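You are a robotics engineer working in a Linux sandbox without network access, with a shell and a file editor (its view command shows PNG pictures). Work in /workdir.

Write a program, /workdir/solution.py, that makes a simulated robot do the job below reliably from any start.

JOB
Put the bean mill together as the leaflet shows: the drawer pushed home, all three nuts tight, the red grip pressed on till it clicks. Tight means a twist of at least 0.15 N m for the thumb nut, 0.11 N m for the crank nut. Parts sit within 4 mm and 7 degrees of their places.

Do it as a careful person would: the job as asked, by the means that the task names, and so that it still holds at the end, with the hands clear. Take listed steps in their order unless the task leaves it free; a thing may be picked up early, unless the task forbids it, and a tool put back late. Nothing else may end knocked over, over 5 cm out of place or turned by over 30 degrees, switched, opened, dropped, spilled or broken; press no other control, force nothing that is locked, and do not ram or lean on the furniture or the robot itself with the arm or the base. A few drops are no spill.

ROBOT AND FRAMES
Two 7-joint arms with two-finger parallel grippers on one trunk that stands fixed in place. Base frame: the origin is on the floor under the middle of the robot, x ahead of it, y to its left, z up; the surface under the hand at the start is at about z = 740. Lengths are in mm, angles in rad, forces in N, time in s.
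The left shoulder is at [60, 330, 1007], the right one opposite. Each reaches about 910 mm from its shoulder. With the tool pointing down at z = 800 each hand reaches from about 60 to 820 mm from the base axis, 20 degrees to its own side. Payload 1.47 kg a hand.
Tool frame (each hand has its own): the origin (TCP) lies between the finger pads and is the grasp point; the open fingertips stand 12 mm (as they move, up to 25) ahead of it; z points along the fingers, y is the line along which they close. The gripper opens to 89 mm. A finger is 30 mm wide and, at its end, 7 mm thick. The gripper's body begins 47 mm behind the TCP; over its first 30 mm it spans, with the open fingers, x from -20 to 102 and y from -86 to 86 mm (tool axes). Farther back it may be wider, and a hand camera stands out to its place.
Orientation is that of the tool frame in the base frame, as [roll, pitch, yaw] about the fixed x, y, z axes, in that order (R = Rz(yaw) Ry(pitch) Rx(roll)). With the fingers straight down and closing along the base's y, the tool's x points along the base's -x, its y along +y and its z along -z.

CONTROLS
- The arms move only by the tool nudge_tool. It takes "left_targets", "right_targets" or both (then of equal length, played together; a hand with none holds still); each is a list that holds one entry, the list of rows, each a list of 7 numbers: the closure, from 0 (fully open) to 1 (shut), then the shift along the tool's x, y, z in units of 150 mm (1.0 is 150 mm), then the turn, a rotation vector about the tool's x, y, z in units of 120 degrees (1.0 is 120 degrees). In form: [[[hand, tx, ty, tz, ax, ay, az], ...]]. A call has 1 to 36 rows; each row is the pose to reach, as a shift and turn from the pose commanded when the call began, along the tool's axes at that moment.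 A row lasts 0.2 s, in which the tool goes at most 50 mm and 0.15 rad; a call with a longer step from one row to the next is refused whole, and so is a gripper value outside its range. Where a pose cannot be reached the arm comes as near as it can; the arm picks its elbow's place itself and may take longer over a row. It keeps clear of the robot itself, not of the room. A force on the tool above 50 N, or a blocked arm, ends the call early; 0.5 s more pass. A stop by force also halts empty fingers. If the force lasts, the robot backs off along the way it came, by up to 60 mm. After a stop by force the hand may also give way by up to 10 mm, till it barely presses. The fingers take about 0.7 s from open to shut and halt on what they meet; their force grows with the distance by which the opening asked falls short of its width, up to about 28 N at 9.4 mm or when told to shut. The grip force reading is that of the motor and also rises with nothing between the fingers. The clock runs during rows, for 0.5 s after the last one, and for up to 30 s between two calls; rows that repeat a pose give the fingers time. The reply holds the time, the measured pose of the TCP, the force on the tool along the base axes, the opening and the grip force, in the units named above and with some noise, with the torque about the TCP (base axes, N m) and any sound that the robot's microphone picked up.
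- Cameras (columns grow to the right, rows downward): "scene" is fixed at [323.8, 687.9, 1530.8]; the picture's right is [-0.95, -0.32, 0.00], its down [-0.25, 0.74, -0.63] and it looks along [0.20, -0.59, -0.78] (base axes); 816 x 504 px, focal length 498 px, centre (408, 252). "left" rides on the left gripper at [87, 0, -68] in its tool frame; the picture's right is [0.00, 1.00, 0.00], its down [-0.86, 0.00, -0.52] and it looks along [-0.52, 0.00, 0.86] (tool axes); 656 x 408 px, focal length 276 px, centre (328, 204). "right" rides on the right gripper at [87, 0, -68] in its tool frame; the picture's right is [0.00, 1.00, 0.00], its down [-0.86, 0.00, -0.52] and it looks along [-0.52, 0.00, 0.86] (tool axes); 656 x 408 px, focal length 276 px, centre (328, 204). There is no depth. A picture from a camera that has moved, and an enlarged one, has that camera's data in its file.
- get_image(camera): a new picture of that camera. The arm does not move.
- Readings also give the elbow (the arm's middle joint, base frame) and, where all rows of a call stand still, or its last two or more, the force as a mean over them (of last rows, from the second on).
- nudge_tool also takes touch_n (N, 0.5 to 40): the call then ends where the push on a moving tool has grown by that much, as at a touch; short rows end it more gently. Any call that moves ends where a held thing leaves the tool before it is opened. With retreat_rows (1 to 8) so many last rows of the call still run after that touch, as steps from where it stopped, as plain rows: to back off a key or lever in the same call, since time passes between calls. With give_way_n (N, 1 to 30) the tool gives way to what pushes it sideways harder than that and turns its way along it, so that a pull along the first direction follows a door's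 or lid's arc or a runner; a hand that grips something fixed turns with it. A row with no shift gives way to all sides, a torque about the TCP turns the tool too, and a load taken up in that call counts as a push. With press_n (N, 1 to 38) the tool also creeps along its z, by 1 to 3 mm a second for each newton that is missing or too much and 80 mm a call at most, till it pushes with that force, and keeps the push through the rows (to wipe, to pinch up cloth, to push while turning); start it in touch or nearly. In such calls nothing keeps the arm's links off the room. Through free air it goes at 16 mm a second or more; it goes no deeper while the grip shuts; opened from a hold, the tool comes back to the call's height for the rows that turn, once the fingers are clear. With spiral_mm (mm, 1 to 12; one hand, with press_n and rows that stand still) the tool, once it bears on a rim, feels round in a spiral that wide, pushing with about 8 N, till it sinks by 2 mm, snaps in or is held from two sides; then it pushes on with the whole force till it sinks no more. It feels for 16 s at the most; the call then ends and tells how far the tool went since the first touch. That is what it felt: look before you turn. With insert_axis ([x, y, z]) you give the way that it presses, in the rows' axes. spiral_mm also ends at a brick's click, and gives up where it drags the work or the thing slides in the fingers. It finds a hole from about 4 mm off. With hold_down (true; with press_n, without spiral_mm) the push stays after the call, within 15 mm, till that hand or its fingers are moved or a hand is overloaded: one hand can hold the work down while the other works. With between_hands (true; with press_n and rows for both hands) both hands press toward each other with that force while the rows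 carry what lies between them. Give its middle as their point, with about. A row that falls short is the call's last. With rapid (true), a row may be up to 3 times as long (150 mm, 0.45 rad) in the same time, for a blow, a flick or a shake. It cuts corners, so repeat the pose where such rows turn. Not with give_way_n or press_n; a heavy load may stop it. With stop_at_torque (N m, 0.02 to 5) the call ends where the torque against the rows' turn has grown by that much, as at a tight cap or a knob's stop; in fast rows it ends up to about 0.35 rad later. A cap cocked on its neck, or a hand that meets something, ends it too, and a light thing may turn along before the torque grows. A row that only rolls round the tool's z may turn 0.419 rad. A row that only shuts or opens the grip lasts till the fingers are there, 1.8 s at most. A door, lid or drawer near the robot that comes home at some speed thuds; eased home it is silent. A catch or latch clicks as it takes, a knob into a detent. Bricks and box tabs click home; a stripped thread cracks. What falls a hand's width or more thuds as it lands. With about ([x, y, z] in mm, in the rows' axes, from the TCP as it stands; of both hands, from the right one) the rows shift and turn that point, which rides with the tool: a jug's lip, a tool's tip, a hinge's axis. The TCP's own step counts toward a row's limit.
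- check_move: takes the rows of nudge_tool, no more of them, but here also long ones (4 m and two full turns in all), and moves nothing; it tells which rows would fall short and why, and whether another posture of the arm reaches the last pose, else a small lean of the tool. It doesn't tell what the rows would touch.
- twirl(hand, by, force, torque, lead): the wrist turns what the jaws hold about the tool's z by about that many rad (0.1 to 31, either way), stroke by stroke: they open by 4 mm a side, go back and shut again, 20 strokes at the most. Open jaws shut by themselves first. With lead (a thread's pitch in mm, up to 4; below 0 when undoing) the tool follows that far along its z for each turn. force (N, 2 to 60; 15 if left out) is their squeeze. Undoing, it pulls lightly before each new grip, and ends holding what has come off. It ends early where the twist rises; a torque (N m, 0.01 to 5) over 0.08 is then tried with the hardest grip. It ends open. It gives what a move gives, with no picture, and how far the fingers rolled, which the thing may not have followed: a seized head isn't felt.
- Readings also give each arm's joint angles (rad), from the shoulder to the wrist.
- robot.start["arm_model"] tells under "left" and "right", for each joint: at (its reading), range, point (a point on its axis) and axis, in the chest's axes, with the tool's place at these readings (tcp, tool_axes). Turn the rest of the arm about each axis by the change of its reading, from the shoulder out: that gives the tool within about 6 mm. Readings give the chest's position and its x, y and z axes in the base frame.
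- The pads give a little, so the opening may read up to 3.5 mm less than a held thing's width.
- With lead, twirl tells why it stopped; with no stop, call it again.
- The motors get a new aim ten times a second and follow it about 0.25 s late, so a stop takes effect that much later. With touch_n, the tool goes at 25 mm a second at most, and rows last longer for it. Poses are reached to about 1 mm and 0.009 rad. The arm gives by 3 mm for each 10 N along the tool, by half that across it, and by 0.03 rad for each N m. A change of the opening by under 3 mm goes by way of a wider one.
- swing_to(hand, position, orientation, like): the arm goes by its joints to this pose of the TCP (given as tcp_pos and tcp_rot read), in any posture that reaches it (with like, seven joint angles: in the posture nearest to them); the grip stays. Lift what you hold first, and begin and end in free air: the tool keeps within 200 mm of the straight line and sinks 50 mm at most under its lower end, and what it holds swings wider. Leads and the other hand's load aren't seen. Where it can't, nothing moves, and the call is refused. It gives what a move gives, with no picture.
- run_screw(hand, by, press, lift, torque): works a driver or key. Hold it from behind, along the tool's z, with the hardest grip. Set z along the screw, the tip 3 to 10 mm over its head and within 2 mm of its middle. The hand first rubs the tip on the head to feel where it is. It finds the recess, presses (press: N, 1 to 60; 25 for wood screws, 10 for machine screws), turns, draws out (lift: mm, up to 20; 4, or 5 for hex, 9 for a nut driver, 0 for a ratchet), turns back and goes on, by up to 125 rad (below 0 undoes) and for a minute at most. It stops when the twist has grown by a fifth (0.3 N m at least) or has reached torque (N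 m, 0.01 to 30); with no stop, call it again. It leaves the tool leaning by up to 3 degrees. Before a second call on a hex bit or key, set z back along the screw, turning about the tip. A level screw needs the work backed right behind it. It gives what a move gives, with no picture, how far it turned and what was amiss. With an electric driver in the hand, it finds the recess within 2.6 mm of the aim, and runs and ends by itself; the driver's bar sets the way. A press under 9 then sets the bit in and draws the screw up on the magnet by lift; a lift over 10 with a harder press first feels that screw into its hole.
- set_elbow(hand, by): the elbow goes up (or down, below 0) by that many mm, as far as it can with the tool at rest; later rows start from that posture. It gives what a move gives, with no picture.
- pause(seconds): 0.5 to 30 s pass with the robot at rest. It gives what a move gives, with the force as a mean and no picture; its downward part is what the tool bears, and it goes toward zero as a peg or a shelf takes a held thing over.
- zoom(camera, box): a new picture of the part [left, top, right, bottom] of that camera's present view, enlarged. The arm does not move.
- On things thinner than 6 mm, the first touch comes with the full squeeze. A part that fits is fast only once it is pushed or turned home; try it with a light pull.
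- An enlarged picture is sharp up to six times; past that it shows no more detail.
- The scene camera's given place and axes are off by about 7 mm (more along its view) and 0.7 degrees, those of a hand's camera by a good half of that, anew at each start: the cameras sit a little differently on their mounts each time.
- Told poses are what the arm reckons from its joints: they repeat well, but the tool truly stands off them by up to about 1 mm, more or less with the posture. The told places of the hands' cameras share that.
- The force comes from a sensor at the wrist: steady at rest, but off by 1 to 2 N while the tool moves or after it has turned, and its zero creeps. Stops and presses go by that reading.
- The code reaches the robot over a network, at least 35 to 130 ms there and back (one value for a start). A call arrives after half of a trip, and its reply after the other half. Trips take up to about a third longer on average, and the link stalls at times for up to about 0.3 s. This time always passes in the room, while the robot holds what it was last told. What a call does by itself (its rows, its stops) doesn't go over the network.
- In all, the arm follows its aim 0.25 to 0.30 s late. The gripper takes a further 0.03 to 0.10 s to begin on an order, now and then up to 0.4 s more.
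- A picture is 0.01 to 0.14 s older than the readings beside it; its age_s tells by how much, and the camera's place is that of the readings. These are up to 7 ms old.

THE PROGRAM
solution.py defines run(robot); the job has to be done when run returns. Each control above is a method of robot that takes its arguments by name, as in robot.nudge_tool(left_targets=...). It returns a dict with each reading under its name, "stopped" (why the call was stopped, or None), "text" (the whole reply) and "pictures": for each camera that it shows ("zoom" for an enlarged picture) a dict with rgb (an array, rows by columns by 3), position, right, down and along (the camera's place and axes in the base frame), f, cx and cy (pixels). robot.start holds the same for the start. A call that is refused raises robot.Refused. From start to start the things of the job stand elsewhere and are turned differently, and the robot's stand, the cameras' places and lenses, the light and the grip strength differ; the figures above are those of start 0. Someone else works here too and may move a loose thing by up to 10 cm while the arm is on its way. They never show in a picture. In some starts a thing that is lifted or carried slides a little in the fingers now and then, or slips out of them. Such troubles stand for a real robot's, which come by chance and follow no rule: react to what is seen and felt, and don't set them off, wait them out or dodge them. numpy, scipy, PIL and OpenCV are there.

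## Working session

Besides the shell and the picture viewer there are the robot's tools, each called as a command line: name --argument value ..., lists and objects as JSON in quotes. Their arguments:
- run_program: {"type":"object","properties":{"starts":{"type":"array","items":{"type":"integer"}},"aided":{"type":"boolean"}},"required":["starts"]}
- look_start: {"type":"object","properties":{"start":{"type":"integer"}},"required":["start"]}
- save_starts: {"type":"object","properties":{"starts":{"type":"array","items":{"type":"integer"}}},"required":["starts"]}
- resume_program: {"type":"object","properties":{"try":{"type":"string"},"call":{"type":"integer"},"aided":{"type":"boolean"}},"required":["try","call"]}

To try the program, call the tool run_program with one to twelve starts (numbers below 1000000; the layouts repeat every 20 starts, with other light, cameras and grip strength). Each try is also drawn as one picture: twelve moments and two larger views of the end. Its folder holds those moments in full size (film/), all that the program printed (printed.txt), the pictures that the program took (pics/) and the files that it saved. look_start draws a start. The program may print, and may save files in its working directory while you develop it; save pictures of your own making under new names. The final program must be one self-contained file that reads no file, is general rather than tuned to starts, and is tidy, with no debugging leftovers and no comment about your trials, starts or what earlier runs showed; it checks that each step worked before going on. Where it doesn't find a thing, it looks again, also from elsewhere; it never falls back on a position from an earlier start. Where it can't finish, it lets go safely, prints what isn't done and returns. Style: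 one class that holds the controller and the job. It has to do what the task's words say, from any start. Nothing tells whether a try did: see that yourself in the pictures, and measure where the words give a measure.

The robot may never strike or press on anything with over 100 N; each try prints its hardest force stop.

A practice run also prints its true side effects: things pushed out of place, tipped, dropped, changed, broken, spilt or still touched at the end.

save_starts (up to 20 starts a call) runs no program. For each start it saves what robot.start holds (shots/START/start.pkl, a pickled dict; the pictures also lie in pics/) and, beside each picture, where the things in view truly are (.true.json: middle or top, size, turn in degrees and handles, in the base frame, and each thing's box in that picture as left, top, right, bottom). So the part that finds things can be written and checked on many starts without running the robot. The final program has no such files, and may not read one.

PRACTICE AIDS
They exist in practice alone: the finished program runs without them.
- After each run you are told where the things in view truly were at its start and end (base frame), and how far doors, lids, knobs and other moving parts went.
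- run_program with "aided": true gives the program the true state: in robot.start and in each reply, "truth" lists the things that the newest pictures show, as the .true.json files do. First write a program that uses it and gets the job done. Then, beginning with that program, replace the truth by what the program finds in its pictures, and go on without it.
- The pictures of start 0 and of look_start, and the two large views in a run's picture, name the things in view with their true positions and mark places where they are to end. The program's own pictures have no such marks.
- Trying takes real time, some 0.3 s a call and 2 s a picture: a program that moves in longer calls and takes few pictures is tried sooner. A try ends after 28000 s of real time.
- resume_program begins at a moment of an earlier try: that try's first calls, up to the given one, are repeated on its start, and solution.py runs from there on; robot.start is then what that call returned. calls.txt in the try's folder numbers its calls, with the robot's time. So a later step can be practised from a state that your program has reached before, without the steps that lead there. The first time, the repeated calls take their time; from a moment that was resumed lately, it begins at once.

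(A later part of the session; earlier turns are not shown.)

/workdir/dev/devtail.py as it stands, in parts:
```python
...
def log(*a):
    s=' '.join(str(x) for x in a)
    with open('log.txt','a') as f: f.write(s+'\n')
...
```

run_program --starts '[60,61,62,63,64,65,66,67,68,69,70,71]' --aided true

```text
start 60: the program ran to its end; ended at 624 s after 494 calls; force stops 0; side effects: none; picture: runs/018_start60/film.png
truly, at the start (base frame, mm): mill stand middle [557.0, 98.0, 823.0], turned -87.0 degrees; meal drawer middle [432.0, 411.0, 756.0], turned -52.0 degrees; bearing bush middle [612.0, -165.0, 750.0], turned 57.0 degrees; mill spindle middle [643.0, -44.0, 817.0], turned -76.0 degrees; cone burr middle [409.0, 237.0, 754.0], turned 73.0 degrees; ring burr middle [555.0, 316.0, 753.0], turned -177.0 degrees; feed auger middle [681.0, 64.0, 756.0], turned -137.0 degrees; bean hopper middle [692.0, 398.0, 769.0], turned 1.0 degrees; bearing bridge middle [394.0, -4.0, 755.0], turned -80.0 degrees; mill crank middle [533.0, -63.0, 752.0], turned -30.0 degrees; thumb nut middle [670.0, 174.0, 747.0], turned -65.0 degrees; thumb nut middle [455.0, 112.0, 747.0], turned 89.0 degrees; crank nut middle [424.0, -183.0, 748.0], turned 74.0 degrees; crank grip middle [368.0, -170.0, 757.0], turned 4.0 degrees; spindle block middle [648.0, -67.0, 752.0], turned -76.0 degrees; chilli dish middle [403.0, 540.0, 750.0], turned 90.0 degrees
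truly, at the end (base frame, mm): mill stand middle [557.0, 98.0, 823.0], turned -87.0 degrees; meal drawer middle [552.0, 97.0, 771.0], turned -87.0 degrees; bearing bush middle [567.0, 98.0, 800.0], turned 76.0 degrees; mill spindle middle [643.0, -44.0, 817.0], turned -76.0 degrees; cone burr middle [409.0, 237.0, 754.0], turned 73.0 degrees; ring burr middle [564.0, 262.0, 753.0], turned 100.0 degrees; feed auger middle [681.0, 64.0, 756.0], turned -137.0 degrees; bean hopper middle [692.0, 398.0, 769.0], turned 1.0 degrees; bearing bridge middle [394.0, -4.0, 755.0], turned -80.0 degrees; mill crank middle [533.0, -63.0, 752.0], turned -30.0 degrees; thumb nut middle [670.0, 174.0, 747.0], turned -65.0 degrees; thumb nut middle [474.0, 232.0, 747.0], turned 89.0 degrees; crank nut middle [424.0, -183.0, 748.0], turned 74.0 degrees; crank grip middle [368.0, -170.0, 757.0], turned 4.0 degrees; chilli dish middle [403.0, 540.0, 750.0], turned 90.0 degrees; sauce pot lid middle [403.0, 614.0, 745.0], turned 90.0 degrees
t192 k6 Trouble: the ring burr is turned otherwise than it seemed.
t312 k6 Trouble: the ring burr does not go down to its place.
t412 k6 Trouble: the ring burr does not go down to its place.
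t513 k6 Trouble: the ring burr does not go down to its place.
t607 k6 Trouble: the ring burr does not go down to its place.
t624 k8 Not done: put on the ring burr; put on the spindle; put on the cone burr; put on the auger

start 61: the program ran to its end; ended at 1173 s after 392 calls; force stops 0; side effects: none; picture: runs/018_start61/film.png
truly, at the start (base frame, mm): mill stand middle [539.0, 118.0, 823.0], turned -83.0 degrees; meal drawer middle [600.0, 310.0, 756.0], turned 5.0 degrees; bearing bush middle [560.0, -81.0, 750.0], turned 7.0 degrees; mill spindle middle [644.0, -92.0, 817.0], turned -83.0 degrees; cone burr middle [374.0, 292.0, 754.0], turned 60.0 degrees; ring burr middle [490.0, 286.0, 753.0], turned 124.0 degrees; feed auger middle [650.0, 183.0, 756.0], turned 173.0 degrees; bean hopper middle [699.0, 438.0, 769.0], turned -168.0 degrees; bearing bridge middle [516.0, -23.0, 755.0], turned -180.0 degrees; mill crank middle [516.0, -191.0, 752.0], turned -57.0 degrees; thumb nut middle [682.0, 48.0, 747.0], turned -146.0 degrees; thumb nut middle [384.0, 175.0, 747.0], turned -125.0 degrees; crank nut middle [422.0, 66.0, 748.0], turned -68.0 degrees; crank grip middle [410.0, -234.0, 757.0], turned -55.0 degrees; spindle block middle [647.0, -116.0, 752.0], turned -83.0 degrees; mill leaflet middle [826.0, 120.0, 873.0], turned -90.0 degrees
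truly, at the end (base frame, mm): mill stand middle [539.0, 118.0, 823.0], turned -83.0 degrees; meal drawer middle [533.0, 116.0, 771.0], turned -83.0 degrees; bearing bush middle [549.0, 119.0, 800.0], turned 15.0 degrees; mill spindle middle [549.0, 118.0, 865.0], turned -90.0 degrees; cone burr middle [549.0, 119.0, 825.0], turned 0.0 degrees; ring burr middle [549.0, 119.0, 815.0], turned 95.0 degrees; feed auger middle [549.0, 119.0, 855.0], turned 90.0 degrees; bean hopper middle [549.0, 119.0, 851.0], turned -87.0 degrees; bearing bridge middle [549.0, 118.0, 895.0], turned -83.0 degrees; mill crank middle [553.0, 80.0, 923.0], turned -83.0 degrees; thumb nut middle [541.0, 186.0, 898.0], turned 13.0 degrees; thumb nut middle [557.0, 51.0, 897.0], turned 159.0 degrees; crank nut middle [549.0, 117.0, 933.0], turned 21.0 degrees; crank grip middle [558.0, 41.0, 933.0], turned -4.0 degrees; chilli dish middle [403.0, 540.0, 750.0], turned 90.0 degrees; parcel tin middle [518.0, 630.0, 758.0], turned -91.0 degrees
t100 k2 Trouble: the fingers did not close on the crank nut.
t1172 k22 The bean mill is assembled.

start 62: the program ran to its end; ended at 237 s after 125 calls; force stops 0; side effects: none; picture: runs/018_start62/film.png
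truly, at the start (base frame, mm): mill stand middle [456.0, 96.0, 823.0], turned -1.0 degrees; meal drawer middle [273.0, 52.0, 756.0], turned 175.0 degrees; bearing bush middle [590.0, -232.0, 750.0], turned -70.0 degrees; mill spindle middle [548.0, -156.0, 817.0], turned -90.0 degrees; cone burr middle [319.0, 191.0, 754.0], turned 97.0 degrees; ring burr middle [417.0, 273.0, 753.0], turned -8.0 degrees; feed auger middle [725.0, 208.0, 756.0], turned 71.0 degrees; bean hopper middle [551.0, 296.0, 769.0], turned -83.0 degrees; bearing bridge middle [402.0, -38.0, 755.0], turned 170.0 degrees; mill crank middle [408.0, -194.0, 752.0], turned 35.0 degrees; thumb nut middle [533.0, -59.0, 747.0], turned 50.0 degrees; thumb nut middle [276.0, -37.0, 747.0], turned 57.0 degrees; crank nut middle [284.0, -188.0, 748.0], turned -176.0 degrees; crank grip middle [269.0, -137.0, 757.0], turned -10.0 degrees; spindle block middle [548.0, -180.0, 752.0], turned -90.0 degrees; mill leaflet middle [718.0, -80.0, 873.0], turned -90.0 degrees
truly, at the end (base frame, mm): mill stand middle [456.0, 97.0, 823.0], turned -1.0 degrees; meal drawer middle [425.0, -31.0, 756.0], turned -92.0 degrees; bearing bush middle [590.0, -232.0, 750.0], turned -70.0 degrees; mill spindle middle [548.0, -156.0, 817.0], turned -90.0 degrees; cone burr middle [319.0, 191.0, 754.0], turned 97.0 degrees; ring burr middle [417.0, 273.0, 753.0], turned -8.0 degrees; feed auger middle [725.0, 208.0, 756.0], turned 71.0 degrees; bean hopper middle [551.0, 296.0, 769.0], turned -83.0 degrees; bearing bridge middle [403.0, -99.0, 755.0], turned 170.0 degrees; mill crank middle [408.0, -194.0, 752.0], turned 35.0 degrees; thumb nut middle [533.0, -59.0, 747.0], turned 50.0 degrees; thumb nut middle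 [276.0, -37.0, 747.0], turned 57.0 degrees; crank nut middle [284.0, -188.0, 748.0], turned -176.0 degrees; crank grip middle [269.0, -137.0, 757.0], turned -10.0 degrees; chilli dish middle [303.0, 440.0, 750.0], turned 90.0 degrees; sauce pot lid middle [303.0, 514.0, 745.0], turned 90.0 degrees
t129 k3 Trouble: the drawer slipped out of the fingers.
t203 k3 Trouble: the drawer does not go into its slot.
t207 k3 Trouble: the stand is not where it was.
t210 k3 Trouble: the stand is not where it was.
t213 k3 Trouble: the stand is not where it was.
t237 k5 Not done: put in the drawer; push the drawer home; put on the bush; put on the ring burr;

start 63: the program ran to its end; ended at 1176 s after 441 calls; force stops 0; side effects: none; picture: runs/018_start63/film.png
truly, at the start (base frame, mm): mill stand middle [555.0, 112.0, 823.0], turned -90.0 degrees; meal drawer middle [424.0, 246.0, 756.0], turned -89.0 degrees; bearing bush middle [559.0, -93.0, 750.0], turned 69.0 degrees; mill spindle middle [665.0, -28.0, 817.0], turned -100.0 degrees; cone burr middle [429.0, 329.0, 754.0], turned -175.0 degrees; ring burr middle [623.0, 279.0, 753.0], turned 154.0 degrees; feed auger middle [672.0, 77.0, 756.0], turned -150.0 degrees; bean hopper middle [667.0, 436.0, 769.0], turned 55.0 degrees; bearing bridge middle [396.0, 96.0, 755.0], turned -101.0 degrees; mill crank middle [502.0, -177.0, 752.0], turned -82.0 degrees; thumb nut middle [402.0, -44.0, 747.0], turned -32.0 degrees; thumb nut middle [500.0, -36.0, 747.0], turned -82.0 degrees; crank nut middle [658.0, -240.0, 748.0], turned -43.0 degrees; crank grip middle [433.0, -241.0, 757.0], turned -38.0 degrees; spindle block middle [661.0, -51.0, 752.0], turned -100.0 degrees; chilli dish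 middle [403.0, 540.0, 750.0], turned 90.0 degrees
truly, at the end (base frame, mm): mill stand middle [555.0, 112.0, 823.0], turned -90.0 degrees; meal drawer middle [549.0, 112.0, 771.0], turned -90.0 degrees; bearing bush middle [565.0, 112.0, 800.0], turned 84.0 degrees; cone burr middle [565.0, 112.0, 825.0], turned 73.0 degrees; ring burr middle [564.0, 112.0, 815.0], turned 91.0 degrees; feed auger middle [565.0, 112.0, 855.0], turned 163.0 degrees; bean hopper middle [565.0, 111.0, 851.0], turned 29.0 degrees; bearing bridge middle [565.0, 111.0, 895.0], turned -90.0 degrees; mill crank middle [559.0, 75.0, 923.0], turned -101.0 degrees; thumb nut middle [565.0, 44.0, 897.0], turned -113.0 degrees; thumb nut middle [565.0, 180.0, 898.0], turned -2.0 degrees; crank nut middle [566.0, 111.0, 933.0], turned 54.0 degrees; crank grip middle [465.0, -41.0, 757.0], turned -10.0 degrees; chilli dish middle [403.0, 540.0, 750.0], turned 90.0 degrees; parcel tin middle [518.0, 630.0, 758.0], turned -91.0 degrees
t417 k10 Trouble: the hopper does not go down to its place.
t1149 k20 Trouble: the right hand did not get where it was sent.
t1152 k20 Trouble: the right hand did not get where it was sent.
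t1154 k20 Trouble: the right hand did not get where it was sent.
t1156 k20 Trouble: the right hand did not get where it was sent.
t1159 k20 Trouble: the right hand did not get where it was sent.
t1176 k22 Not done: press on the grip

start 64: the program ran to its end; ended at 1918 s after 404 calls; force stops 0; side effects: none; picture: runs/018_start64/film.png
truly, at the start (base frame, mm): mill stand middle [477.0, 104.0, 823.0], turned 161.0 degrees; meal drawer middle [305.0, 229.0, 756.0], turned 156.0 degrees; bearing bush middle [285.0, -227.0, 750.0], turned -136.0 degrees; mill spindle middle [569.0, -31.0, 817.0], turned -89.0 degrees; cone burr middle [421.0, 231.0, 754.0], turned -66.0 degrees; ring burr middle [401.0, 357.0, 753.0], turned -61.0 degrees; feed auger middle [493.0, -39.0, 756.0], turned 41.0 degrees; bean hopper middle [534.0, 421.0, 769.0], turned 71.0 degrees; bearing bridge middle [283.0, 44.0, 755.0], turned -107.0 degrees; mill crank middle [306.0, -141.0, 752.0], turned -143.0 degrees; thumb nut middle [442.0, -226.0, 747.0], turned -90.0 degrees; thumb nut middle [395.0, -269.0, 747.0], turned 33.0 degrees; crank nut middle [372.0, -62.0, 748.0], turned 37.0 degrees; crank grip middle [434.0, -60.0, 757.0], turned -157.0 degrees; spindle block middle [569.0, -55.0, 752.0], turned -89.0 degrees
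truly, at the end (base frame, mm): mill stand middle [477.0, 104.0, 823.0], turned 161.0 degrees; meal drawer middle [479.0, 109.0, 771.0], turned 161.0 degrees; bearing bush middle [474.0, 94.0, 800.0], turned -93.0 degrees; mill spindle middle [473.0, 94.0, 865.0], turned -16.0 degrees; cone burr middle [474.0, 94.0, 825.0], turned -105.0 degrees; ring burr middle [474.0, 95.0, 815.0], turned -19.0 degrees; feed auger middle [474.0, 94.0, 855.0], turned 74.0 degrees; bean hopper middle [473.0, 95.0, 851.0], turned -13.0 degrees; bearing bridge middle [473.0, 94.0, 895.0], turned -20.0 degrees; mill crank middle [306.0, -141.0, 752.0], turned -143.0 degrees; thumb nut middle [538.0, 72.0, 898.0], turned 31.0 degrees; thumb nut middle [409.0, 117.0, 897.0], turned -159.0 degrees; crank nut middle [372.0, -62.0, 748.0], turned 37.0 degrees; crank grip middle [434.0, -60.0, 757.0], turned -157.0 degrees; chilli dish middle [303.0, 540.0, 750.0], turned 90.0 degrees; sauce pot lid middle [303.0, 614.0, 745.0], turned 90.0 degrees
t255 k8 Trouble: the fingers did not close on the cone burr.
t462 k13 Trouble: the thumb nut slipped out of the fingers.
t908 k15 Trouble: the thumb nut does not come tight.
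t1161 k15 Trouble: the thumb nut does not come tight.
t1411 k15 Trouble: the thumb nut does not come tight.
t1660 k15 Trouble: the thumb nut does not come tight.
t1912 k15 Trouble: the thumb nut does not come tight.
t1918 k17 Not done: tighten the second thumb nut; tighten the first thumb nut; put on the crank; put

start 65: the program ran to its end; ended at 1291 s after 457 calls; force stops 0; side effects: none; picture: runs/018_start65/film.png
truly, at the start (base frame, mm): mill stand middle [494.0, -56.0, 823.0], turned -92.0 degrees; meal drawer middle [377.0, 201.0, 756.0], turned 102.0 degrees; bearing bush middle [630.0, 76.0, 750.0], turned 166.0 degrees; mill spindle middle [633.0, -206.0, 817.0], turned -93.0 degrees; cone burr middle [356.0, 86.0, 754.0], turned 22.0 degrees; ring burr middle [564.0, 93.0, 753.0], turned -161.0 degrees; feed auger middle [357.0, -60.0, 756.0], turned 56.0 degrees; bean hopper middle [600.0, 248.0, 769.0], turned -51.0 degrees; bearing bridge middle [376.0, -185.0, 755.0], turned -97.0 degrees; mill crank middle [513.0, -311.0, 752.0], turned -145.0 degrees; thumb nut middle [398.0, -390.0, 747.0], turned -65.0 degrees; thumb nut middle [510.0, -230.0, 747.0], turned -125.0 degrees; crank nut middle [495.0, -177.0, 748.0], turned -89.0 degrees; crank grip middle [467.0, -383.0, 757.0], turned 174.0 degrees; spindle block middle [632.0, -230.0, 752.0], turned -93.0 degrees
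truly, at the end (base frame, mm): mill stand middle [494.0, -55.0, 823.0], turned -92.0 degrees; meal drawer middle [488.0, -55.0, 771.0], turned -93.0 degrees; bearing bush middle [504.0, -55.0, 800.0], turned 158.0 degrees; mill spindle middle [504.0, -55.0, 865.0], turned -94.0 degrees; cone burr middle [504.0, -55.0, 825.0], turned -8.0 degrees; ring burr middle [504.0, -55.0, 815.0], turned 88.0 degrees; feed auger middle [504.0, -55.0, 855.0], turned 82.0 degrees; bean hopper middle [504.0, -56.0, 851.0], turned -73.0 degrees; bearing bridge middle [504.0, -55.0, 895.0], turned -92.0 degrees; mill crank middle [504.0, -93.0, 923.0], turned -90.0 degrees; thumb nut middle [506.0, 12.0, 898.0], turned 28.0 degrees; thumb nut middle [502.0, -123.0, 897.0], turned 156.0 degrees; crank nut middle [504.0, -56.0, 933.0], turned 108.0 degrees; crank grip middle [504.0, -132.0, 934.0], turned -81.0 degrees; chilli dish middle [353.0, 390.0, 750.0], turned 90.0 degrees; sauce pot lid middle [353.0, 464.0, 745.0], turned 90.0 degrees
t209 k6 Trouble: the ring burr is turned otherwise than it seemed.
t1291 k22 The bean mill is assembled.

start 66: the program ran to its end; ended at 205 s after 105 calls; force stops 0; side effects: mill bush is still touched; picture: runs/018_start66/film.png
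truly, at the start (base frame, mm): mill stand middle [594.0, 73.0, 823.0], turned 95.0 degrees; meal drawer middle [495.0, 388.0, 756.0], turned -73.0 degrees; bearing bush middle [485.0, 33.0, 750.0], turned -110.0 degrees; mill spindle middle [624.0, -97.0, 817.0], turned -82.0 degrees; cone burr middle [481.0, 194.0, 754.0], turned -21.0 degrees; ring burr middle [468.0, 102.0, 753.0], turned 97.0 degrees; feed auger middle [394.0, 41.0, 756.0], turned -175.0 degrees; bean hopper middle [760.0, 316.0, 769.0], turned 137.0 degrees; bearing bridge middle [413.0, -89.0, 755.0], turned 81.0 degrees; mill crank middle [421.0, -240.0, 752.0], turned -147.0 degrees; thumb nut middle [567.0, -311.0, 747.0], turned 174.0 degrees; thumb nut middle [403.0, -340.0, 747.0], turned -153.0 degrees; crank nut middle [477.0, -110.0, 748.0], turned -60.0 degrees; crank grip middle [508.0, -291.0, 757.0], turned -153.0 degrees; spindle block middle [627.0, -121.0, 752.0], turned -82.0 degrees; mill leaflet middle [797.0, 3.0, 873.0], turned -92.0 degrees
truly, at the end (base frame, mm): mill stand middle [564.0, 72.0, 823.0], turned 96.0 degrees; meal drawer middle [570.0, 72.0, 771.0], turned 96.0 degrees; bearing bush middle [554.0, 71.0, 836.0], turned -150.0 degrees; mill spindle middle [624.0, -97.0, 817.0], turned -82.0 degrees; cone burr middle [481.0, 194.0, 754.0], turned -21.0 degrees; ring burr middle [426.0, 122.0, 753.0], turned 49.0 degrees; feed auger middle [394.0, 41.0, 756.0], turned -175.0 degrees; bean hopper middle [760.0, 316.0, 769.0], turned 137.0 degrees; bearing bridge middle [413.0, -89.0, 755.0], turned 81.0 degrees; mill crank middle [421.0, -240.0, 752.0], turned -147.0 degrees; thumb nut middle [567.0, -311.0, 747.0], turned 174.0 degrees; thumb nut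 middle [403.0, -340.0, 747.0], turned -153.0 degrees; crank nut middle [477.0, -110.0, 748.0], turned -60.0 degrees; crank grip middle [508.0, -291.0, 757.0], turned -153.0 degrees; spindle block middle [627.0, -121.0, 752.0], turned -82.0 degrees; mill leaflet middle [797.0, 3.0, 873.0], turned -92.0 degrees
t198 k5 Trouble: the bush is not seen in the fingers.
ok_at_load(hand)
    ~~~~~~~~~~~~~~~~~^^^^^^
  File "solution.py", line 1668, in look_at_load
    part=self.held[hand];before=part.pose;slid=super().look_at_load(hand);self.tell(part,[D.last],before,'SLID' if slid else 'same');return slid
                                               ~~~~~~~~~~~~~~~~~~~~^^^^^^
  File "solution.py", line 1164, in look_at_load
    view, before = self.look(hand, points_of(part), 12), part.pose @ part.seeming
                                                                     ^^^^^^^^^^^^
AttributeError: 'types.SimpleNamespace' object has no attribute 'seeming'

start 67: the program ran to its end; ended at 656 s after 368 calls; force stops 0; side effects: none; picture: runs/018_start67/film.png
truly, at the start (base frame, mm): mill stand middle [403.0, 50.0, 823.0], turned -90.0 degrees; meal drawer middle [261.0, 315.0, 756.0], turned 57.0 degrees; bearing bush middle [509.0, 147.0, 750.0], turned 140.0 degrees; mill spindle middle [464.0, -127.0, 817.0], turned -70.0 degrees; cone burr middle [345.0, 212.0, 754.0], turned 58.0 degrees; ring burr middle [380.0, 334.0, 753.0], turned -135.0 degrees; feed auger middle [281.0, 171.0, 756.0], turned -79.0 degrees; bean hopper middle [496.0, 236.0, 769.0], turned -105.0 degrees; bearing bridge middle [252.0, 16.0, 755.0], turned -39.0 degrees; mill crank middle [316.0, -246.0, 752.0], turned 61.0 degrees; thumb nut middle [527.0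, 18.0, 747.0], turned 168.0 degrees; thumb nut middle [432.0, -313.0, 747.0], turned -178.0 degrees; crank nut middle [300.0, -138.0, 748.0], turned -73.0 degrees; crank grip middle [250.0, -202.0, 757.0], turned -71.0 degrees; spindle block middle [473.0, -149.0, 752.0], turned -70.0 degrees; mill leaflet middle [668.0, 31.0, 873.0], turned -90.0 degrees
truly, at the end (base frame, mm): mill stand middle [403.0, 50.0, 823.0], turned -90.0 degrees; meal drawer middle [397.0, 50.0, 771.0], turned -90.0 degrees; bearing bush middle [413.0, 50.0, 800.0], turned -164.0 degrees; mill spindle middle [413.0, 49.0, 865.0], turned 2.0 degrees; cone burr middle [413.0, 50.0, 825.0], turned 2.0 degrees; ring burr middle [413.0, 51.0, 815.0], turned 91.0 degrees; feed auger middle [413.0, 50.0, 855.0], turned -88.0 degrees; bean hopper middle [413.0, 52.0, 851.0], turned -155.0 degrees; bearing bridge middle [412.0, 49.0, 898.0], turned -90.0 degrees; mill crank middle [316.0, -246.0, 752.0], turned 61.0 degrees; thumb nut middle [527.0, 19.0, 747.0], turned 165.0 degrees; thumb nut middle [432.0, -313.0, 747.0], turned -178.0 degrees; crank nut middle [300.0, -138.0, 748.0], turned -73.0 degrees; crank grip middle [250.0, -202.0, 757.0], turned -71.0 degrees; chilli dish middle [253.0, 490.0, 750.0], turned 90.0 degrees; parcel tin middle [368.0, 580.0, 758.0], turned -91.0 degrees
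t175 k6 Trouble: the ring burr is turned otherwise than it seemed.
t269 k8 Trouble: the cone burr slipped out of the fingers.
t544 k12 Trouble: the thumb nut slipped out of the fingers.
t572 k12 Trouble: the thumb nut is not where it was.
t598 k12 Trouble: the thumb nut is not where it was.
t624 k12 Trouble: the thumb nut is not where it was.
t650 k12 Trouble: the thumb nut is not where it was.
t656 k14 Not done: put on the first thumb nut; put on the second thumb nut; run the first thumb nut

start 68: the program ran to its end; ended at 797 s after 538 calls; force stops 0; side effects: none; picture: runs/018_start68/film.png
truly, at the start (base frame, mm): mill stand middle [413.0, 16.0, 823.0], turned 81.0 degrees; meal drawer middle [368.0, 166.0, 756.0], turned 98.0 degrees; bearing bush middle [285.0, -15.0, 750.0], turned -152.0 degrees; mill spindle middle [557.0, -74.0, 817.0], turned -97.0 degrees; cone burr middle [413.0, 304.0, 754.0], turned -146.0 degrees; ring burr middle [485.0, 331.0, 753.0], turned -6.0 degrees; feed auger middle [496.0, 226.0, 756.0], turned 39.0 degrees; bean hopper middle [598.0, 345.0, 769.0], turned 107.0 degrees; bearing bridge middle [355.0, -173.0, 755.0], turned 173.0 degrees; mill crank middle [697.0, -217.0, 752.0], turned -26.0 degrees; thumb nut middle [431.0, -262.0, 747.0], turned -125.0 degrees; thumb nut middle [333.0, -322.0, 747.0], turned -85.0 degrees; crank nut middle [281.0, -97.0, 748.0], turned -123.0 degrees; crank grip middle [554.0, 17.0, 757.0], turned -77.0 degrees; spindle block middle [554.0, -98.0, 752.0], turned -97.0 degrees; mill leaflet middle [727.0, 50.0, 873.0], turned -90.0 degrees
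truly, at the end (base frame, mm): mill stand middle [407.0, 19.0, 823.0], turned 82.0 degrees; meal drawer middle [413.0, 18.0, 771.0], turned 83.0 degrees; bearing bush middle [397.0, 21.0, 800.0], turned -114.0 degrees; mill spindle middle [397.0, 21.0, 864.0], turned -98.0 degrees; cone burr middle [413.0, 304.0, 754.0], turned -146.0 degrees; ring burr middle [397.0, 20.0, 815.0], turned -98.0 degrees; feed auger middle [496.0, 226.0, 756.0], turned 39.0 degrees; bean hopper middle [598.0, 345.0, 769.0], turned 107.0 degrees; bearing bridge middle [355.0, -173.0, 755.0], turned 173.0 degrees; mill crank middle [697.0, -217.0, 752.0], turned -26.0 degrees; thumb nut middle [431.0, -262.0, 747.0], turned -125.0 degrees; thumb nut middle [333.0, -322.0, 747.0], turned -85.0 degrees; crank nut middle [281.0, -97.0, 748.0], turned -123.0 degrees; crank grip middle [554.0, 100.0, 757.0], turned -76.0 degrees; chilli dish middle [303.0, 490.0, 750.0], turned 90.0 degrees; sauce pot lid middle [303.0, 564.0, 745.0], turned 90.0 degrees
t457 k8 Trouble: no cone burr is to be found.
t540 k8 Trouble: no cone burr is to be found.
t624 k8 Trouble: no cone burr is to be found.
t708 k8 Trouble: no cone burr is to be found.
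t791 k8 Trouble: no cone burr is to be found.
t797 k10 Not done: put on the cone burr; put on the auger; put on the hopper; put on the bridge; pu

start 69: the program ran to its end; ended at 945 s after 628 calls; force stops 0; side effects: none; picture: runs/018_start69/film.png
truly, at the start (base frame, mm): mill stand middle [424.0, 91.0, 823.0], turned 87.0 degrees; meal drawer middle [284.0, -79.0, 756.0], turned 72.0 degrees; bearing bush middle [355.0, -236.0, 750.0], turned 17.0 degrees; mill spindle middle [433.0, -58.0, 817.0], turned -89.0 degrees; cone burr middle [243.0, 300.0, 754.0], turned -170.0 degrees; ring burr middle [436.0, 270.0, 753.0], turned 85.0 degrees; feed auger middle [560.0, 375.0, 756.0], turned 67.0 degrees; bean hopper middle [257.0, 401.0, 769.0], turned -93.0 degrees; bearing bridge middle [307.0, 114.0, 755.0], turned -105.0 degrees; mill crank middle [463.0, -220.0, 752.0], turned 135.0 degrees; thumb nut middle [382.0, -183.0, 747.0], turned -8.0 degrees; thumb nut middle [225.0, 31.0, 747.0], turned -174.0 degrees; crank nut middle [274.0, -275.0, 748.0], turned 23.0 degrees; crank grip middle [304.0, -186.0, 757.0], turned 0.0 degrees; spindle block middle [433.0, -82.0, 752.0], turned -89.0 degrees; mill leaflet middle [678.0, 84.0, 873.0], turned -89.0 degrees
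truly, at the end (base frame, mm): mill stand middle [424.0, 91.0, 823.0], turned 87.0 degrees; meal drawer middle [429.0, 92.0, 771.0], turned 87.0 degrees; bearing bush middle [414.0, 91.0, 800.0], turned 74.0 degrees; mill spindle middle [413.0, 90.0, 865.0], turned -95.0 degrees; cone burr middle [414.0, 91.0, 825.0], turned -6.0 degrees; ring burr middle [414.0, 92.0, 815.0], turned 87.0 degrees; feed auger middle [413.0, 90.0, 855.0], turned -5.0 degrees; bean hopper middle [414.0, 92.0, 851.0], turned 118.0 degrees; bearing bridge middle [413.0, 89.0, 895.0], turned -78.0 degrees; mill crank middle [463.0, -220.0, 752.0], turned 135.0 degrees; thumb nut middle [382.0, -183.0, 747.0], turned -8.0 degrees; thumb nut middle [225.0, 31.0, 747.0], turned -174.0 degrees; crank nut middle [274.0, -275.0, 748.0], turned 23.0 degrees; crank grip middle [304.0, -186.0, 757.0], turned 0.0 degrees; chilli dish middle [253.0, 540.0, 750.0], turned 90.0 degrees; parcel tin middle [368.0, 630.0, 758.0], turned -91.0 degrees
t90 k3 Trouble: the drawer is not where it was.
t469 k10 Trouble: the hopper does not go down to its place.
t607 k11 Trouble: the bridge does not sit in its place.
t686 k11 Trouble: no bridge is to be found.
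t772 k11 Trouble: no bridge is to be found.
t856 k11 Trouble: no bridge is to be found.
t937 k11 Trouble: no bridge is to be found.
t945 k13 Not done: put on the bridge; put on the first thumb nut; put on the second thumb nut; run

start 70: the program ran to its end; ended at 148 s after 79 calls; force stops 0; side effects: none; picture: runs/018_start70/film.png
truly, at the start (base frame, mm): mill stand middle [505.0, 105.0, 823.0], turned -90.0 degrees; meal drawer middle [372.0, 259.0, 756.0], turned -27.0 degrees; bearing bush middle [437.0, -14.0, 750.0], turned 118.0 degrees; mill spindle middle [500.0, -106.0, 817.0], turned -99.0 degrees; cone burr middle [639.0, 186.0, 754.0], turned 178.0 degrees; ring burr middle [392.0, 432.0, 753.0], turned -12.0 degrees; feed auger middle [505.0, 299.0, 756.0], turned -123.0 degrees; bean hopper middle [567.0, 432.0, 769.0], turned -75.0 degrees; bearing bridge middle [352.0, -73.0, 755.0], turned -95.0 degrees; mill crank middle [357.0, 57.0, 752.0], turned 180.0 degrees; thumb nut middle [599.0, -29.0, 747.0], turned -49.0 degrees; thumb nut middle [598.0, -224.0, 747.0], turned -159.0 degrees; crank nut middle [401.0, -113.0, 748.0], turned 30.0 degrees; crank grip middle [607.0, 33.0, 757.0], turned 142.0 degrees; spindle block middle [496.0, -130.0, 752.0], turned -99.0 degrees; chilli dish middle [353.0, 540.0, 750.0], turned 90.0 degrees
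truly, at the end (base frame, mm): mill stand middle [505.0, 105.0, 823.0], turned -90.0 degrees; meal drawer middle [359.0, 135.0, 756.0], turned -1.0 degrees; bearing bush middle [437.0, -14.0, 750.0], turned 118.0 degrees; mill spindle middle [500.0, -106.0, 817.0], turned -99.0 degrees; cone burr middle [639.0, 186.0, 754.0], turned 178.0 degrees; ring burr middle [392.0, 432.0, 753.0], turned -12.0 degrees; feed auger middle [505.0, 299.0, 756.0], turned -123.0 degrees; bean hopper middle [567.0, 432.0, 769.0], turned -75.0 degrees; bearing bridge middle [352.0, -73.0, 755.0], turned -95.0 degrees; mill crank middle [357.0, 57.0, 752.0], turned 180.0 degrees; thumb nut middle [599.0, -29.0, 747.0], turned -49.0 degrees; thumb nut middle [598.0, -224.0, 747.0], turned -159.0 degrees; crank nut middle [401.0, -113.0, 748.0], turned 30.0 degrees; crank grip middle [607.0, 33.0, 757.0], turned 142.0 degrees; chilli dish middle [353.0, 540.0, 750.0], turned 90.0 degrees; sauce pot lid middle [353.0, 614.0, 745.0], turned 90.0 degrees
t105 k3 Trouble: something lies in front of the slot.
t111 k3 Trouble: something lies in front of the slot.
t118 k3 Trouble: something lies in front of the slot.
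t124 k3 Trouble: something lies in front of the slot.
t130 k3 Trouble: something lies in front of the slot.
t148 k5 Not done: put in the drawer; push the drawer home; put on the bush; put on the ring burr;

start 71: the program ran to its end; ended at 1220 s after 437 calls; force stops 0; side effects: none; picture: runs/018_start71/film.png
truly, at the start (base frame, mm): mill stand middle [567.0, 46.0, 823.0], turned -89.0 degrees; meal drawer middle [419.0, 353.0, 756.0], turned -55.0 degrees; bearing bush middle [556.0, -85.0, 750.0], turned -47.0 degrees; mill spindle middle [651.0, -151.0, 817.0], turned -101.0 degrees; cone burr middle [536.0, 379.0, 754.0], turned 66.0 degrees; ring burr middle [514.0, 238.0, 753.0], turned 41.0 degrees; feed auger middle [676.0, 170.0, 756.0], turned 124.0 degrees; bean hopper middle [703.0, 369.0, 769.0], turned 89.0 degrees; bearing bridge middle [427.0, 94.0, 755.0], turned -101.0 degrees; mill crank middle [541.0, -277.0, 752.0], turned -74.0 degrees; thumb nut middle [446.0, -293.0, 747.0], turned 49.0 degrees; thumb nut middle [375.0, -48.0, 747.0], turned 86.0 degrees; crank nut middle [436.0, -69.0, 748.0], turned -75.0 degrees; crank grip middle [469.0, -145.0, 757.0], turned 89.0 degrees
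truly, at the end (base frame, mm): mill stand middle [566.0, 46.0, 823.0], turned -89.0 degrees; meal drawer middle [561.0, 46.0, 771.0], turned -89.0 degrees; bearing bush middle [576.0, 47.0, 800.0], turned -104.0 degrees; mill spindle middle [576.0, 46.0, 865.0], turned -91.0 degrees; cone burr middle [576.0, 47.0, 825.0], turned -1.0 degrees; ring burr middle [576.0, 46.0, 815.0], turned -89.0 degrees; feed auger middle [576.0, 46.0, 855.0], turned -1.0 degrees; bean hopper middle [576.0, 47.0, 851.0], turned 69.0 degrees; bearing bridge middle [575.0, 46.0, 895.0], turned -89.0 degrees; mill crank middle [576.0, 8.0, 923.0], turned -89.0 degrees; thumb nut middle [575.0, 114.0, 898.0], turned 129.0 degrees; thumb nut middle [577.0, -22.0, 897.0], turned 23.0 degrees; crank nut middle [576.0, 45.0, 933.0], turned -70.0 degrees; crank grip middle [576.0, -32.0, 934.0], turned 100.0 degrees; chilli dish middle [403.0, 490.0, 750.0], turned 90.0 degrees; sauce pot lid middle [403.0, 564.0, 745.0], turned 90.0 degrees
t95 k2 Trouble: the bridge is not where it was.
t1220 k22 The bean mill is assembled.
```

```bash
cd /workdir && cat > dev/lg.sh <<'E'
#!/bin/bash
# lg.sh run from to : log lines between two patterns
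awk "/$2/,/$3/" /workdir/runs/$1/log.txt | grep -v -e ' settle ' -e genexpr -e SAVED | sed -e 's/  */ /g' -e 's/stopped in row \([0-9]*\) ([a-z]* hand):/r\1/' -e 's/truetilt/tt/' -e 's/touch_n/tn/' -e 's/\[ /[/g' -e 's/ \]/]/g' | cut -c1-${4:-210}
E
chmod +x dev/lg.sh
for s in 60 61 62 63 64 65 66 67 68 69 70 71; do echo "--- $s"; grep -B1 -e SLID -e slipped runs/018_start$s/log.txt | awk '/SLID|slipped/{ if (prev !~ / lower /) print $0; if ($0 ~ /slipped/) print prev} {prev=$0}' | sed -e 's/  */ /g' -e 's/ in look_at_load pics//' -e 's/->.*lean/lean/' | cut -c1-190 | head -8; done
```

```text
--- 60
 fit drawer in put_in_drawer pics [29] SLID 0.41 moved [-3.8 -0.5 -4.7] [-0.2 3.5 0.1] lean 3.8 ERR [-1.8 -0. -0.3] yaw -1 truetilt 4
 fit ring burr in aim pics [49] SLID 0.48 moved [-0.9 0.8 -2.4] [0.5 0.3 0. ] lean 0.7 ERR [-0.6 -1. -0.3] yaw -4 truetilt 0
 fit ring burr in set_aside pics [118] SLID 0.55 moved [-0.4 0.4 -5.9] [ 0.7 0.5 -0. ] lean 0.7 ERR [-0.1 -0.7 -0.4] yaw -7 truetilt 0
--- 61
--- 62
!! Trouble: the drawer slipped out of the fingers.
 #62 t129 travel l [454.2 -16.5 848.8] w0.0 F[-0.1 0. -0.2] J[-1.7 -0.5 2.3 2. 0.4 0.9 -1.2] e1253 stopped in row 9 (left hand): the held thing left the tool 
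 fit drawer in put_in_drawer pics [34] SLID 0.45 moved [0.3 6.5 5.8] [10.1 -0.3 -0.1] lean 10.1 ERR [-1.2 1.5 -3.6] yaw 0 truetilt 13
--- 63
 fit hopper in aim pics [73] SLID 0.33 moved [-0.3 1.6 4.1] [0.4 0.4 0.1] lean 0.5 ERR [2. 0.6 2.3] yaw 0 truetilt 5
--- 64
!! Trouble: the thumb nut slipped out of the fingers.
 #265 t462 pick_up r [ 395.5 -269.3 799.4] w0.0 F[ 0.2 -0.3 -0.2] 
--- 65
--- 66
 fit drawer in put_in_drawer pics [30] SLID 0.46 moved [-1.1 -0.4 0.3] [-0.1 -0.2 -0.1] lean 0.9 ERR [-0. 0.6 -0.7] yaw -0 truetilt 1
 part=self.held[hand];before=part.pose;slid=super().look_at_load(hand);self.tell(part,[D.last],before,'SLID' if slid else 'same');return slid
--- 67
 fit bush in aim pics [35] SLID 0.49 moved [ 0.8 -0.9 -0.7] [-0. -0.1 -0. ] lean 0.3 ERR [ 0.4 -0.5 0.7] yaw -0 truetilt 0
!! Trouble: the cone burr slipped out of the fingers.
 #145 t269 travel l [383.6 141.5 979.5] w0.0 F[-0.3 0.1 -0.2] J[-0.1 -0.4 0.5 2.3 0.2 1.2 -0.7] e1295 stopped in row 12 (left hand): the held thing left the tool heard: thud
 fit bridge in aim pics [86] SLID 0.41 moved [ 0.7 -0. -0.2] [0.1 0. 1.5] lean 0.3 ERR [ 0.2 0.4 -0.1] yaw -1 truetilt 0
!! Trouble: the thumb nut slipped out of the fingers.
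 #321 t544 travel l [526.7 19.6 799.2] w0.0 F[ 0.5 -0.3 0.7] J[ 0.3 0.5 0.3 1.9 -0.2 0.8 -0.1] e1234 stopped in row 2 (left hand): the held thing left the tool 
--- 68
 fit drawer in put_in_drawer pics [70] SLID 0.41 moved [ 0.1 -0.5 1.6] [0.1 1.3 0.5] lean 0.8 ERR [ 1.9 -2. 0.8] yaw -0 truetilt 1
--- 69
 fit bush in aim pics [57] SLID 0.60 moved [ 0.4 -0.5 1.2] [ 0.1 -0.1 0. ] lean 0.2 ERR [ 0. -0.7 0.5] yaw 0 truetilt 0
 fit cone burr in aim pics [78] SLID 0.50 moved [0.1 0.9 0.7] [ 0.1 -0. -0. ] lean 0.1 ERR [-0.9 0. 0.6] yaw 0 truetilt 0
 fit hopper in aim pics [92] SLID 0.29 moved [ 3. 16.4 6.5] [12.6 -4.2 -0. ] lean 13.3 ERR [ 0.5 4.6 10.9] yaw 0 truetilt 3
 fit hopper in aim pics [106] SLID 0.54 moved [ 6.3 -2. -4.1] [-2.1 -6.3 0.1] lean 6.5 ERR [-0.3 0.2 -0.1] yaw -0 truetilt 6
--- 70
--- 71
 fit hopper in aim pics [74] SLID 0.23 moved [-2.2 3.8 4.1] [3. 1.9 0.1] lean 3.4 ERR [0.8 2.3 0.7] yaw -0 truetilt 5
```

```bash
cd /workdir && dev/lg.sh 018_start67 'STEP 8' 'STEP 9' | head -30;  dev/lg.sh 018_start67 'STEP 11' 'not where' | head -60
```

```text
=== STEP 8 stack cone burr real 481
 plan cone burr left cost 1.1 tilt -0.00
 #137 t256 travel r [350.3 -439. 1080.5] w18.9 F[-0.2 0. 0.5] J[-0.9 -0.6 0.4 2.2 0.2 1.5 -0.6] e1274 
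 #138 t260 travel l [344.3 211.2 823.7] w36.4 F[-0.1 -0.3 0.7] J[-0.2 -0.3 0.7 2.8 0.4 0.7 -0.1] e1296 
 fit cone burr in take_hold pics [55] ok 0.60 moved [1.3 0.6 0.] [0. 0. -1.2] -> [345. 211.9 740.] yaw 58.5 lean 0.0 ERR [-0. -0.1 0.] yaw 1 tt 0
 #140 t261 take_hold l [344.7 211.1 798.7] w36.4 F[0. -0.2 0.4] 
 #141 t263 take_hold l [344.2 212.7 783.4] w36.4 F[-0.1 0.2 -0.3] tn=6 
 #142 t264 open_to l [345.1 212.2 784.5] w21.7 F[-0.2 0.1 -0.2] 
 fit cone burr in pick_up pics [56] ok 0.64 moved [0.2 -0.2 0.] [-0. -0. -0.1] -> [345.3 212.1 740.] yaw 58.4 lean 0.0 ERR [0.3 0.1 0.] yaw 0 tt 0
 #144 t266 pick_up l [345. 212.2 814.2] w21.7 F[-0.1 0. -1.1] 
 #145 t269 travel l [383.6 141.5 979.5] w0.0 F[-0.3 0.1 -0.2] J[-0.1 -0.4 0.5 2.3 0.2 1.2 -0.7] e1295 r12 the held thing left the tool heard: thud
!! Trouble: the cone burr slipped out of the fingers.
 #146 t270 open_to l [383.5 142.4 978.4] w10.1 F[0.3 0.6 -0.5] 
 #147 t271 free_hands l [383.2 142.4 1000.2] w10.1 F[-0.1 0.5 -1.] 
 #148 t275 travel l [341.3 50.1 1085.1] w88.5 F[0.1 -0.1 -0.3] J[-0.2 -0.5 0.8 2. 0.3 1.4 0.5] e1277 
 #150 t277 travel l [471.4 50.2 1084.7] w88.5 F[0.4 -1.1 0.] J[-0.4 -0.4 1. 2.1 0.2 0.9 0.5] e1285 
 #152 t281 travel l [340.2 289.9 1086.1] w88.5 F[0.2 -0.5 -0.1] J[-0.3 -0.8 0.3 2.3 0.2 1.5 -0.1] e1250 
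 found cone burr [319.9 222.9 740.] yaw 137.0 lean 0.0
 plan cone burr left cost 1.4 tilt -0.00
 #154 t286 travel l [320.4 223. 823.1] w36.4 F[0.1 0.2 0.] J[-0.2 -0.5 0.7 2.9 0.4 0.7 0.1] e1288 
 fit cone burr in take_hold pics [60] ok 0.61 moved [1.3 -0.5 0.] [0. 0. -1.9] -> [321.2 222.5 740.] yaw 135.1 lean 0.0 ERR [-0.8 -0.5 0.] yaw 0 tt 0
 #156 t287 take_hold l [321.7 222.6 798.7] w36.4 F[-0.3 0. 0.] 
 #157 t288 take_hold l [321.3 222.6 784.1] w36.4 F[0.2 0.2 -0.2] tn=6 
 #158 t290 open_to l [321.1 222.6 785.4] w22.0 F[-0.2 0.5 0.5] 
 fit cone burr in pick_up pics [61] ok 0.65 moved [-0. -0.2 0.] [0. 0. -0.2] -> [321.1 222.6 740.] yaw 135.0 lean 0.0 ERR [0.1 -0.4 0.] yaw -0 tt 0
 #160 t292 pick_up l [321.1 222. 814.8] w22.0 F[0.3 0.1 -1.3] 
 #161 t295 travel l [363.6 100.7 1005.8] w22.0 F[0.2 0.3 -1.4] J[-0. -0.4 0.6 2.3 0.2 1.2 -0.4] e1293 
 fit stand in measure_stand pics [62] ok 0.58 moved [1. 0.9 0.] [0. 0. -0.1] -> [412.6 50.5 740.3] yaw -90.1 lean 0.0 ERR [-0.4 0.5 0.3] yaw -0 tt 0
 #164 t297 travel l [412.9 50.6 1005.2] w22.0 F[0.1 0.3 -1.5] J[-0.1 -0.1 0.7 2. 0.1 1.2 -0.2] e1303 
 fit spindle in measure_spindle pics [63, 64] ok 0.40 moved [-0. 0.1 0.1] [-0. 0.1 1.3] -> [412.9 50.7 790.5] yaw 0.8 lean 0.1 ERR [0. 0.7 -0.] yaw -1 tt 0
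=== STEP 11 stack bridge real 702
 plan bridge left cost 1.3 tilt -0.00
 #218 t408 travel l [249. 14.3 825.5] w36.0 F[-0.6 1.2 0.2] J[0.2 -0.1 0.9 2.6 0.2 0.6 0.5] e1302 
 fit bridge in take_hold pics [81] ok 0.51 moved [2.4 1.2 0.] [0. 0. 0.] -> [252.5 16.1 740.] yaw 141.5 lean 0.0 ERR [0.5 0.1 0.] yaw 1 tt 0
 #220 t410 take_hold l [252.7 16. 800.6] w36.0 F[-0.5 1.4 0.3] 
 #221 t411 take_hold l [252.6 16.3 782.] w36.0 F[0.1 -0.3 0.] tn=6 
 #222 t412 open_to l [252.6 16.1 782.2] w21.7 F[-0.2 -0.9 0.8] 
 fit bridge in pick_up pics [82] ok 0.45 moved [-0.2 0. 0.] [-0. 0. -0.] -> [252.3 16.3 740.] yaw 141.5 lean 0.0 ERR [0.3 0.3 0.] yaw 0 tt 0
 #224 t414 pick_up l [252.7 16.6 811.5] w21.7 F[0. -0.3 -2.3] 
 #225 t418 travel l [396.4 118.7 1002.1] w21.7 F[0.1 0.5 -3.] J[0.2 -0.3 0.4 2.2 0.1 1.2 -0.8] e1302 
 fit stand in measure_stand pics [83] ok 0.52 moved [0.3 -0.4 -0.] [0. 0. 0.1] -> [413.1 50.9 740.3] yaw -89.9 lean 0.0 ERR [0.1 0.9 0.3] yaw 0 tt 0
 #228 t420 travel l [412.6 49. 1002.2] w21.7 F[0.3 0.4 -2.5] J[0.2 -0.1 0.5 2. 0. 1.2 -0.7] e1303 
 fit spindle in measure_spindle pics [84, 85] ok 0.36 moved [0.1 -0.1 0.] [-0.1 -0.1 -0.2] -> [413.5 51. 790.6] yaw 2.3 lean 0.3 ERR [0.5 0.6 0.1] yaw 0 tt 0
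 fit spindle in measure_spindle pics [84, 85] ok 0.36 moved [0. -0. 0.] [-0. -0. -0.4] -> [413.6 50.9 790.6] yaw 1.9 lean 0.3 ERR [0.6 0.6 0.1] yaw -0 tt 0
 fit bridge in aim pics [86] SLID 0.41 moved [0.7 -0. -0.2] [0.1 0. 1.5] -> [413.2 49.5 959.9] yaw 91.5 lean 0.3 ERR [0.2 0.4 -0.1] yaw -1 tt 0
 #231 t427 hover l [413.3 50.7 983.9] w21.7 F[0.3 0.5 -3.1] 
 #233 t434 lower l [413.2 50.3 926.3] w21.7 F[1.5 -1.5 -2.6] tn=4 r32 TOUCH 
 #234 t436 lower l [412.8 50.9 931.2] w21.7 F[0.2 -0.1 -2.7] 
 fit bridge in lower pics [87] SLID 0.40 moved [-0.7 0.2 0.2] [1.8 0.4 0.5] -> [412.6 51.3 889.1] yaw 90.3 lean 2.0 ERR [-0.2 -0.1 0.1] yaw -1 tt 2
 #236 t438 hover l [412.6 52.4 932.1] w21.7 F[0.2 0. -2.] 
 #239 t442 lower l [412.5 52.1 926.] w21.7 F[0.6 0.1 -2.2] tn=4 r4 TOUCH 
 #240 t443 lower l [412.5 52.2 930.8] w21.7 F[0.1 0. -2.6] 
 fit bridge in lower pics [88] same 0.33 moved [0.2 -0.2 -0.1] [-0. 0. 0.] -> [413.1 51.1 888.6] yaw 90.1 lean 0.1 ERR [0.1 1.1 0.6] yaw -1 tt 4
 #242 t446 hover l [412.5 52.2 930.8] w21.7 F[0. -0.1 -2.2] 
 #243 t447 lower l [412.8 52.1 925.9] w21.7 F[0.9 0.2 -1.8] tn=4 r4 TOUCH 
 #244 t448 lower l [412.8 52.5 930.] w21.7 F[1. 2.8 -3.8] 
 fit bridge in lower pics [89] same 0.33 moved [-0.1 -0.1 -0.1] [-0. 0. 0.] -> [413. 51.2 887.7] yaw 90.1 lean 0.3 ERR [0.1 0.2 -0.3] yaw -1 tt 5
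 #246 t452 hover l [412.5 52.2 929.5] w21.7 F[0.1 5.3 -3.7] 
 #251 t457 lower l [412.9 51.1 928.1] w21.7 F[0.1 0.9 -2.5] tn=4 r3 TOUCH 
 #252 t458 lower l [412.9 51.3 933.4] w21.7 F[0.1 -0.1 -2.5] 
 fit bridge in lower pics [90] same 0.35 moved [0.1 0. 0.] [-0. 0. 0.] -> [413.4 50. 891.1] yaw 90.1 lean 0.2 ERR [0.4 0. 0.1] yaw -1 tt 3
 #254 t461 hover l [412.9 50.9 932.3] w21.7 F[-0.1 2.6 -2.5] 
 #259 t466 lower l [413.4 49.7 931.] w21.7 F[-0.4 -0.2 -1.3] tn=4 r3 TOUCH 
 #260 t467 lower l [413.2 50. 935.5] w21.7 F[0. -0.1 -1.8] 
 fit bridge in lower pics [91] same 0.35 moved [-0. 0.1 0.] [-0. -0. 0.] -> [413.5 49.1 893.2] yaw 90.0 lean 0.5 ERR [0.6 0. 0.2] yaw -1 tt 0
 #262 t470 hover l [413.3 49.8 935.4] w21.7 F[-1.1 1.3 -2.1] 
 #267 t476 lower l [413.4 49.3 936.2] w21.7 F[-0.5 0.9 -1.6] tn=4 r2 TOUCH 
 #268 t477 lower l [413.3 49.4 940.7] w21.7 F[0.1 0.2 -2.2] 
 fit bridge in lower pics [92] SLID 0.40 moved [-0.2 0.6 0.] [-0.2 -0. 0.5] -> [413.6 49.1 898.4] yaw 90.5 lean 0.3 ERR [0.6 0.1 0.4] yaw -0 tt 0
 #270 t480 hover l [412.5 50.6 941.1] w21.7 F[0.3 0.1 -2.2] 
 #272 t482 lower l [413.7 49.6 930.6] w21.7 F[-0.2 0.2 -2.] tn=4 r6 TOUCH 
 #273 t483 lower l [413.7 49.6 935.7] w21.7 F[-0.1 0.1 -2.1] 
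 fit bridge in lower pics [93] same 0.41 moved [-0.1 -0.1 -0.] [0. 0. 0.] -> [413.9 49.2 893.4] yaw 90.0 lean 0.3 ERR [-0.1 0.2 0.4] yaw 0 tt 0
 #275 t486 hover l [412.2 52. 936.1] w21.7 F[0.1 -1.4 -2.] 
 #280 t492 lower l [412.8 52.5 932.5] w21.7 F[0.6 -3.7 -2.] tn=4 r3 TOUCH 
 #281 t492 lower l [412.6 52.9 936.7] w21.7 F[2.1 -6.5 -4.2] 
 fit bridge in lower pics [94] SLID 0.38 moved [0.5 -0.1 -0.] [-0.9 -0.2 0.6] -> [413.3 51.9 894.4] yaw 90.6 lean 1.4 ERR [0.3 1.2 -0.6] yaw -0 tt 2
 #283 t496 hover l [412.8 52.3 938.5] w21.7 F[0.7 -4. -1.6] 
 #288 t501 lower l [411.8 52. 930.8] w21.7 F[2.1 -3. -2.9] tn=4 r5 TOUCH 
 #289 t502 lower l [411.8 52.3 934.9] w21.7 F[3.5 -1.8 -3.6] 
 fit bridge in lower pics [95] same 0.34 moved [-0.2 -0.3 -0.1] [-0. 0. 0.] -> [412.3 52.2 892.4] yaw 90.0 lean 0.2 ERR [0.3 1.2 0.4] yaw 0 tt 2
 #291 t505 hover l [411.8 52.3 935.] w21.7 F[3.2 -2. -3.3] 
 #295 t510 lower l [411.8 51. 930.8] w21.7 F[2.8 0.2 -2.4] tn=4 r4 TOUCH 
 #296 t511 lower l [411.4 51. 934.9] w21.7 F[5.5 0.2 -3.9] 
 fit bridge in lower pics [96] same 0.35 moved [-0.2 0. 0.] [-0. -0. -0.] -> [411.8 50.5 892.5] yaw 90.5 lean 0.5 ERR [-0.2 0.6 0.5] yaw 0 tt 2
 #298 t514 hover l [411.5 50.8 934.9] w21.7 F[3.6 1.2 -2.5] 
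 #301 t518 lower l [412.1 49.7 931.] w21.7 F[1.4 0.2 -1.9] tn=4 r4 TOUCH 
 #302 t519 lower l [411.7 50.4 934.8] w21.7 F[2.6 1. -3.3] 
 fit bridge in lower pics [97] same 0.31 moved [-0.3 -0.2 -0.1] [-0. -0. 0.] -> [411.6 50. 892.3] yaw 90.9 lean 0.1 ERR [-0.3 1. -0.7] yaw 1 tt 2
 #304 t522 hover l [411.7 50.3 934.8] w21.7 F[2.7 1.1 -3.2] 
```

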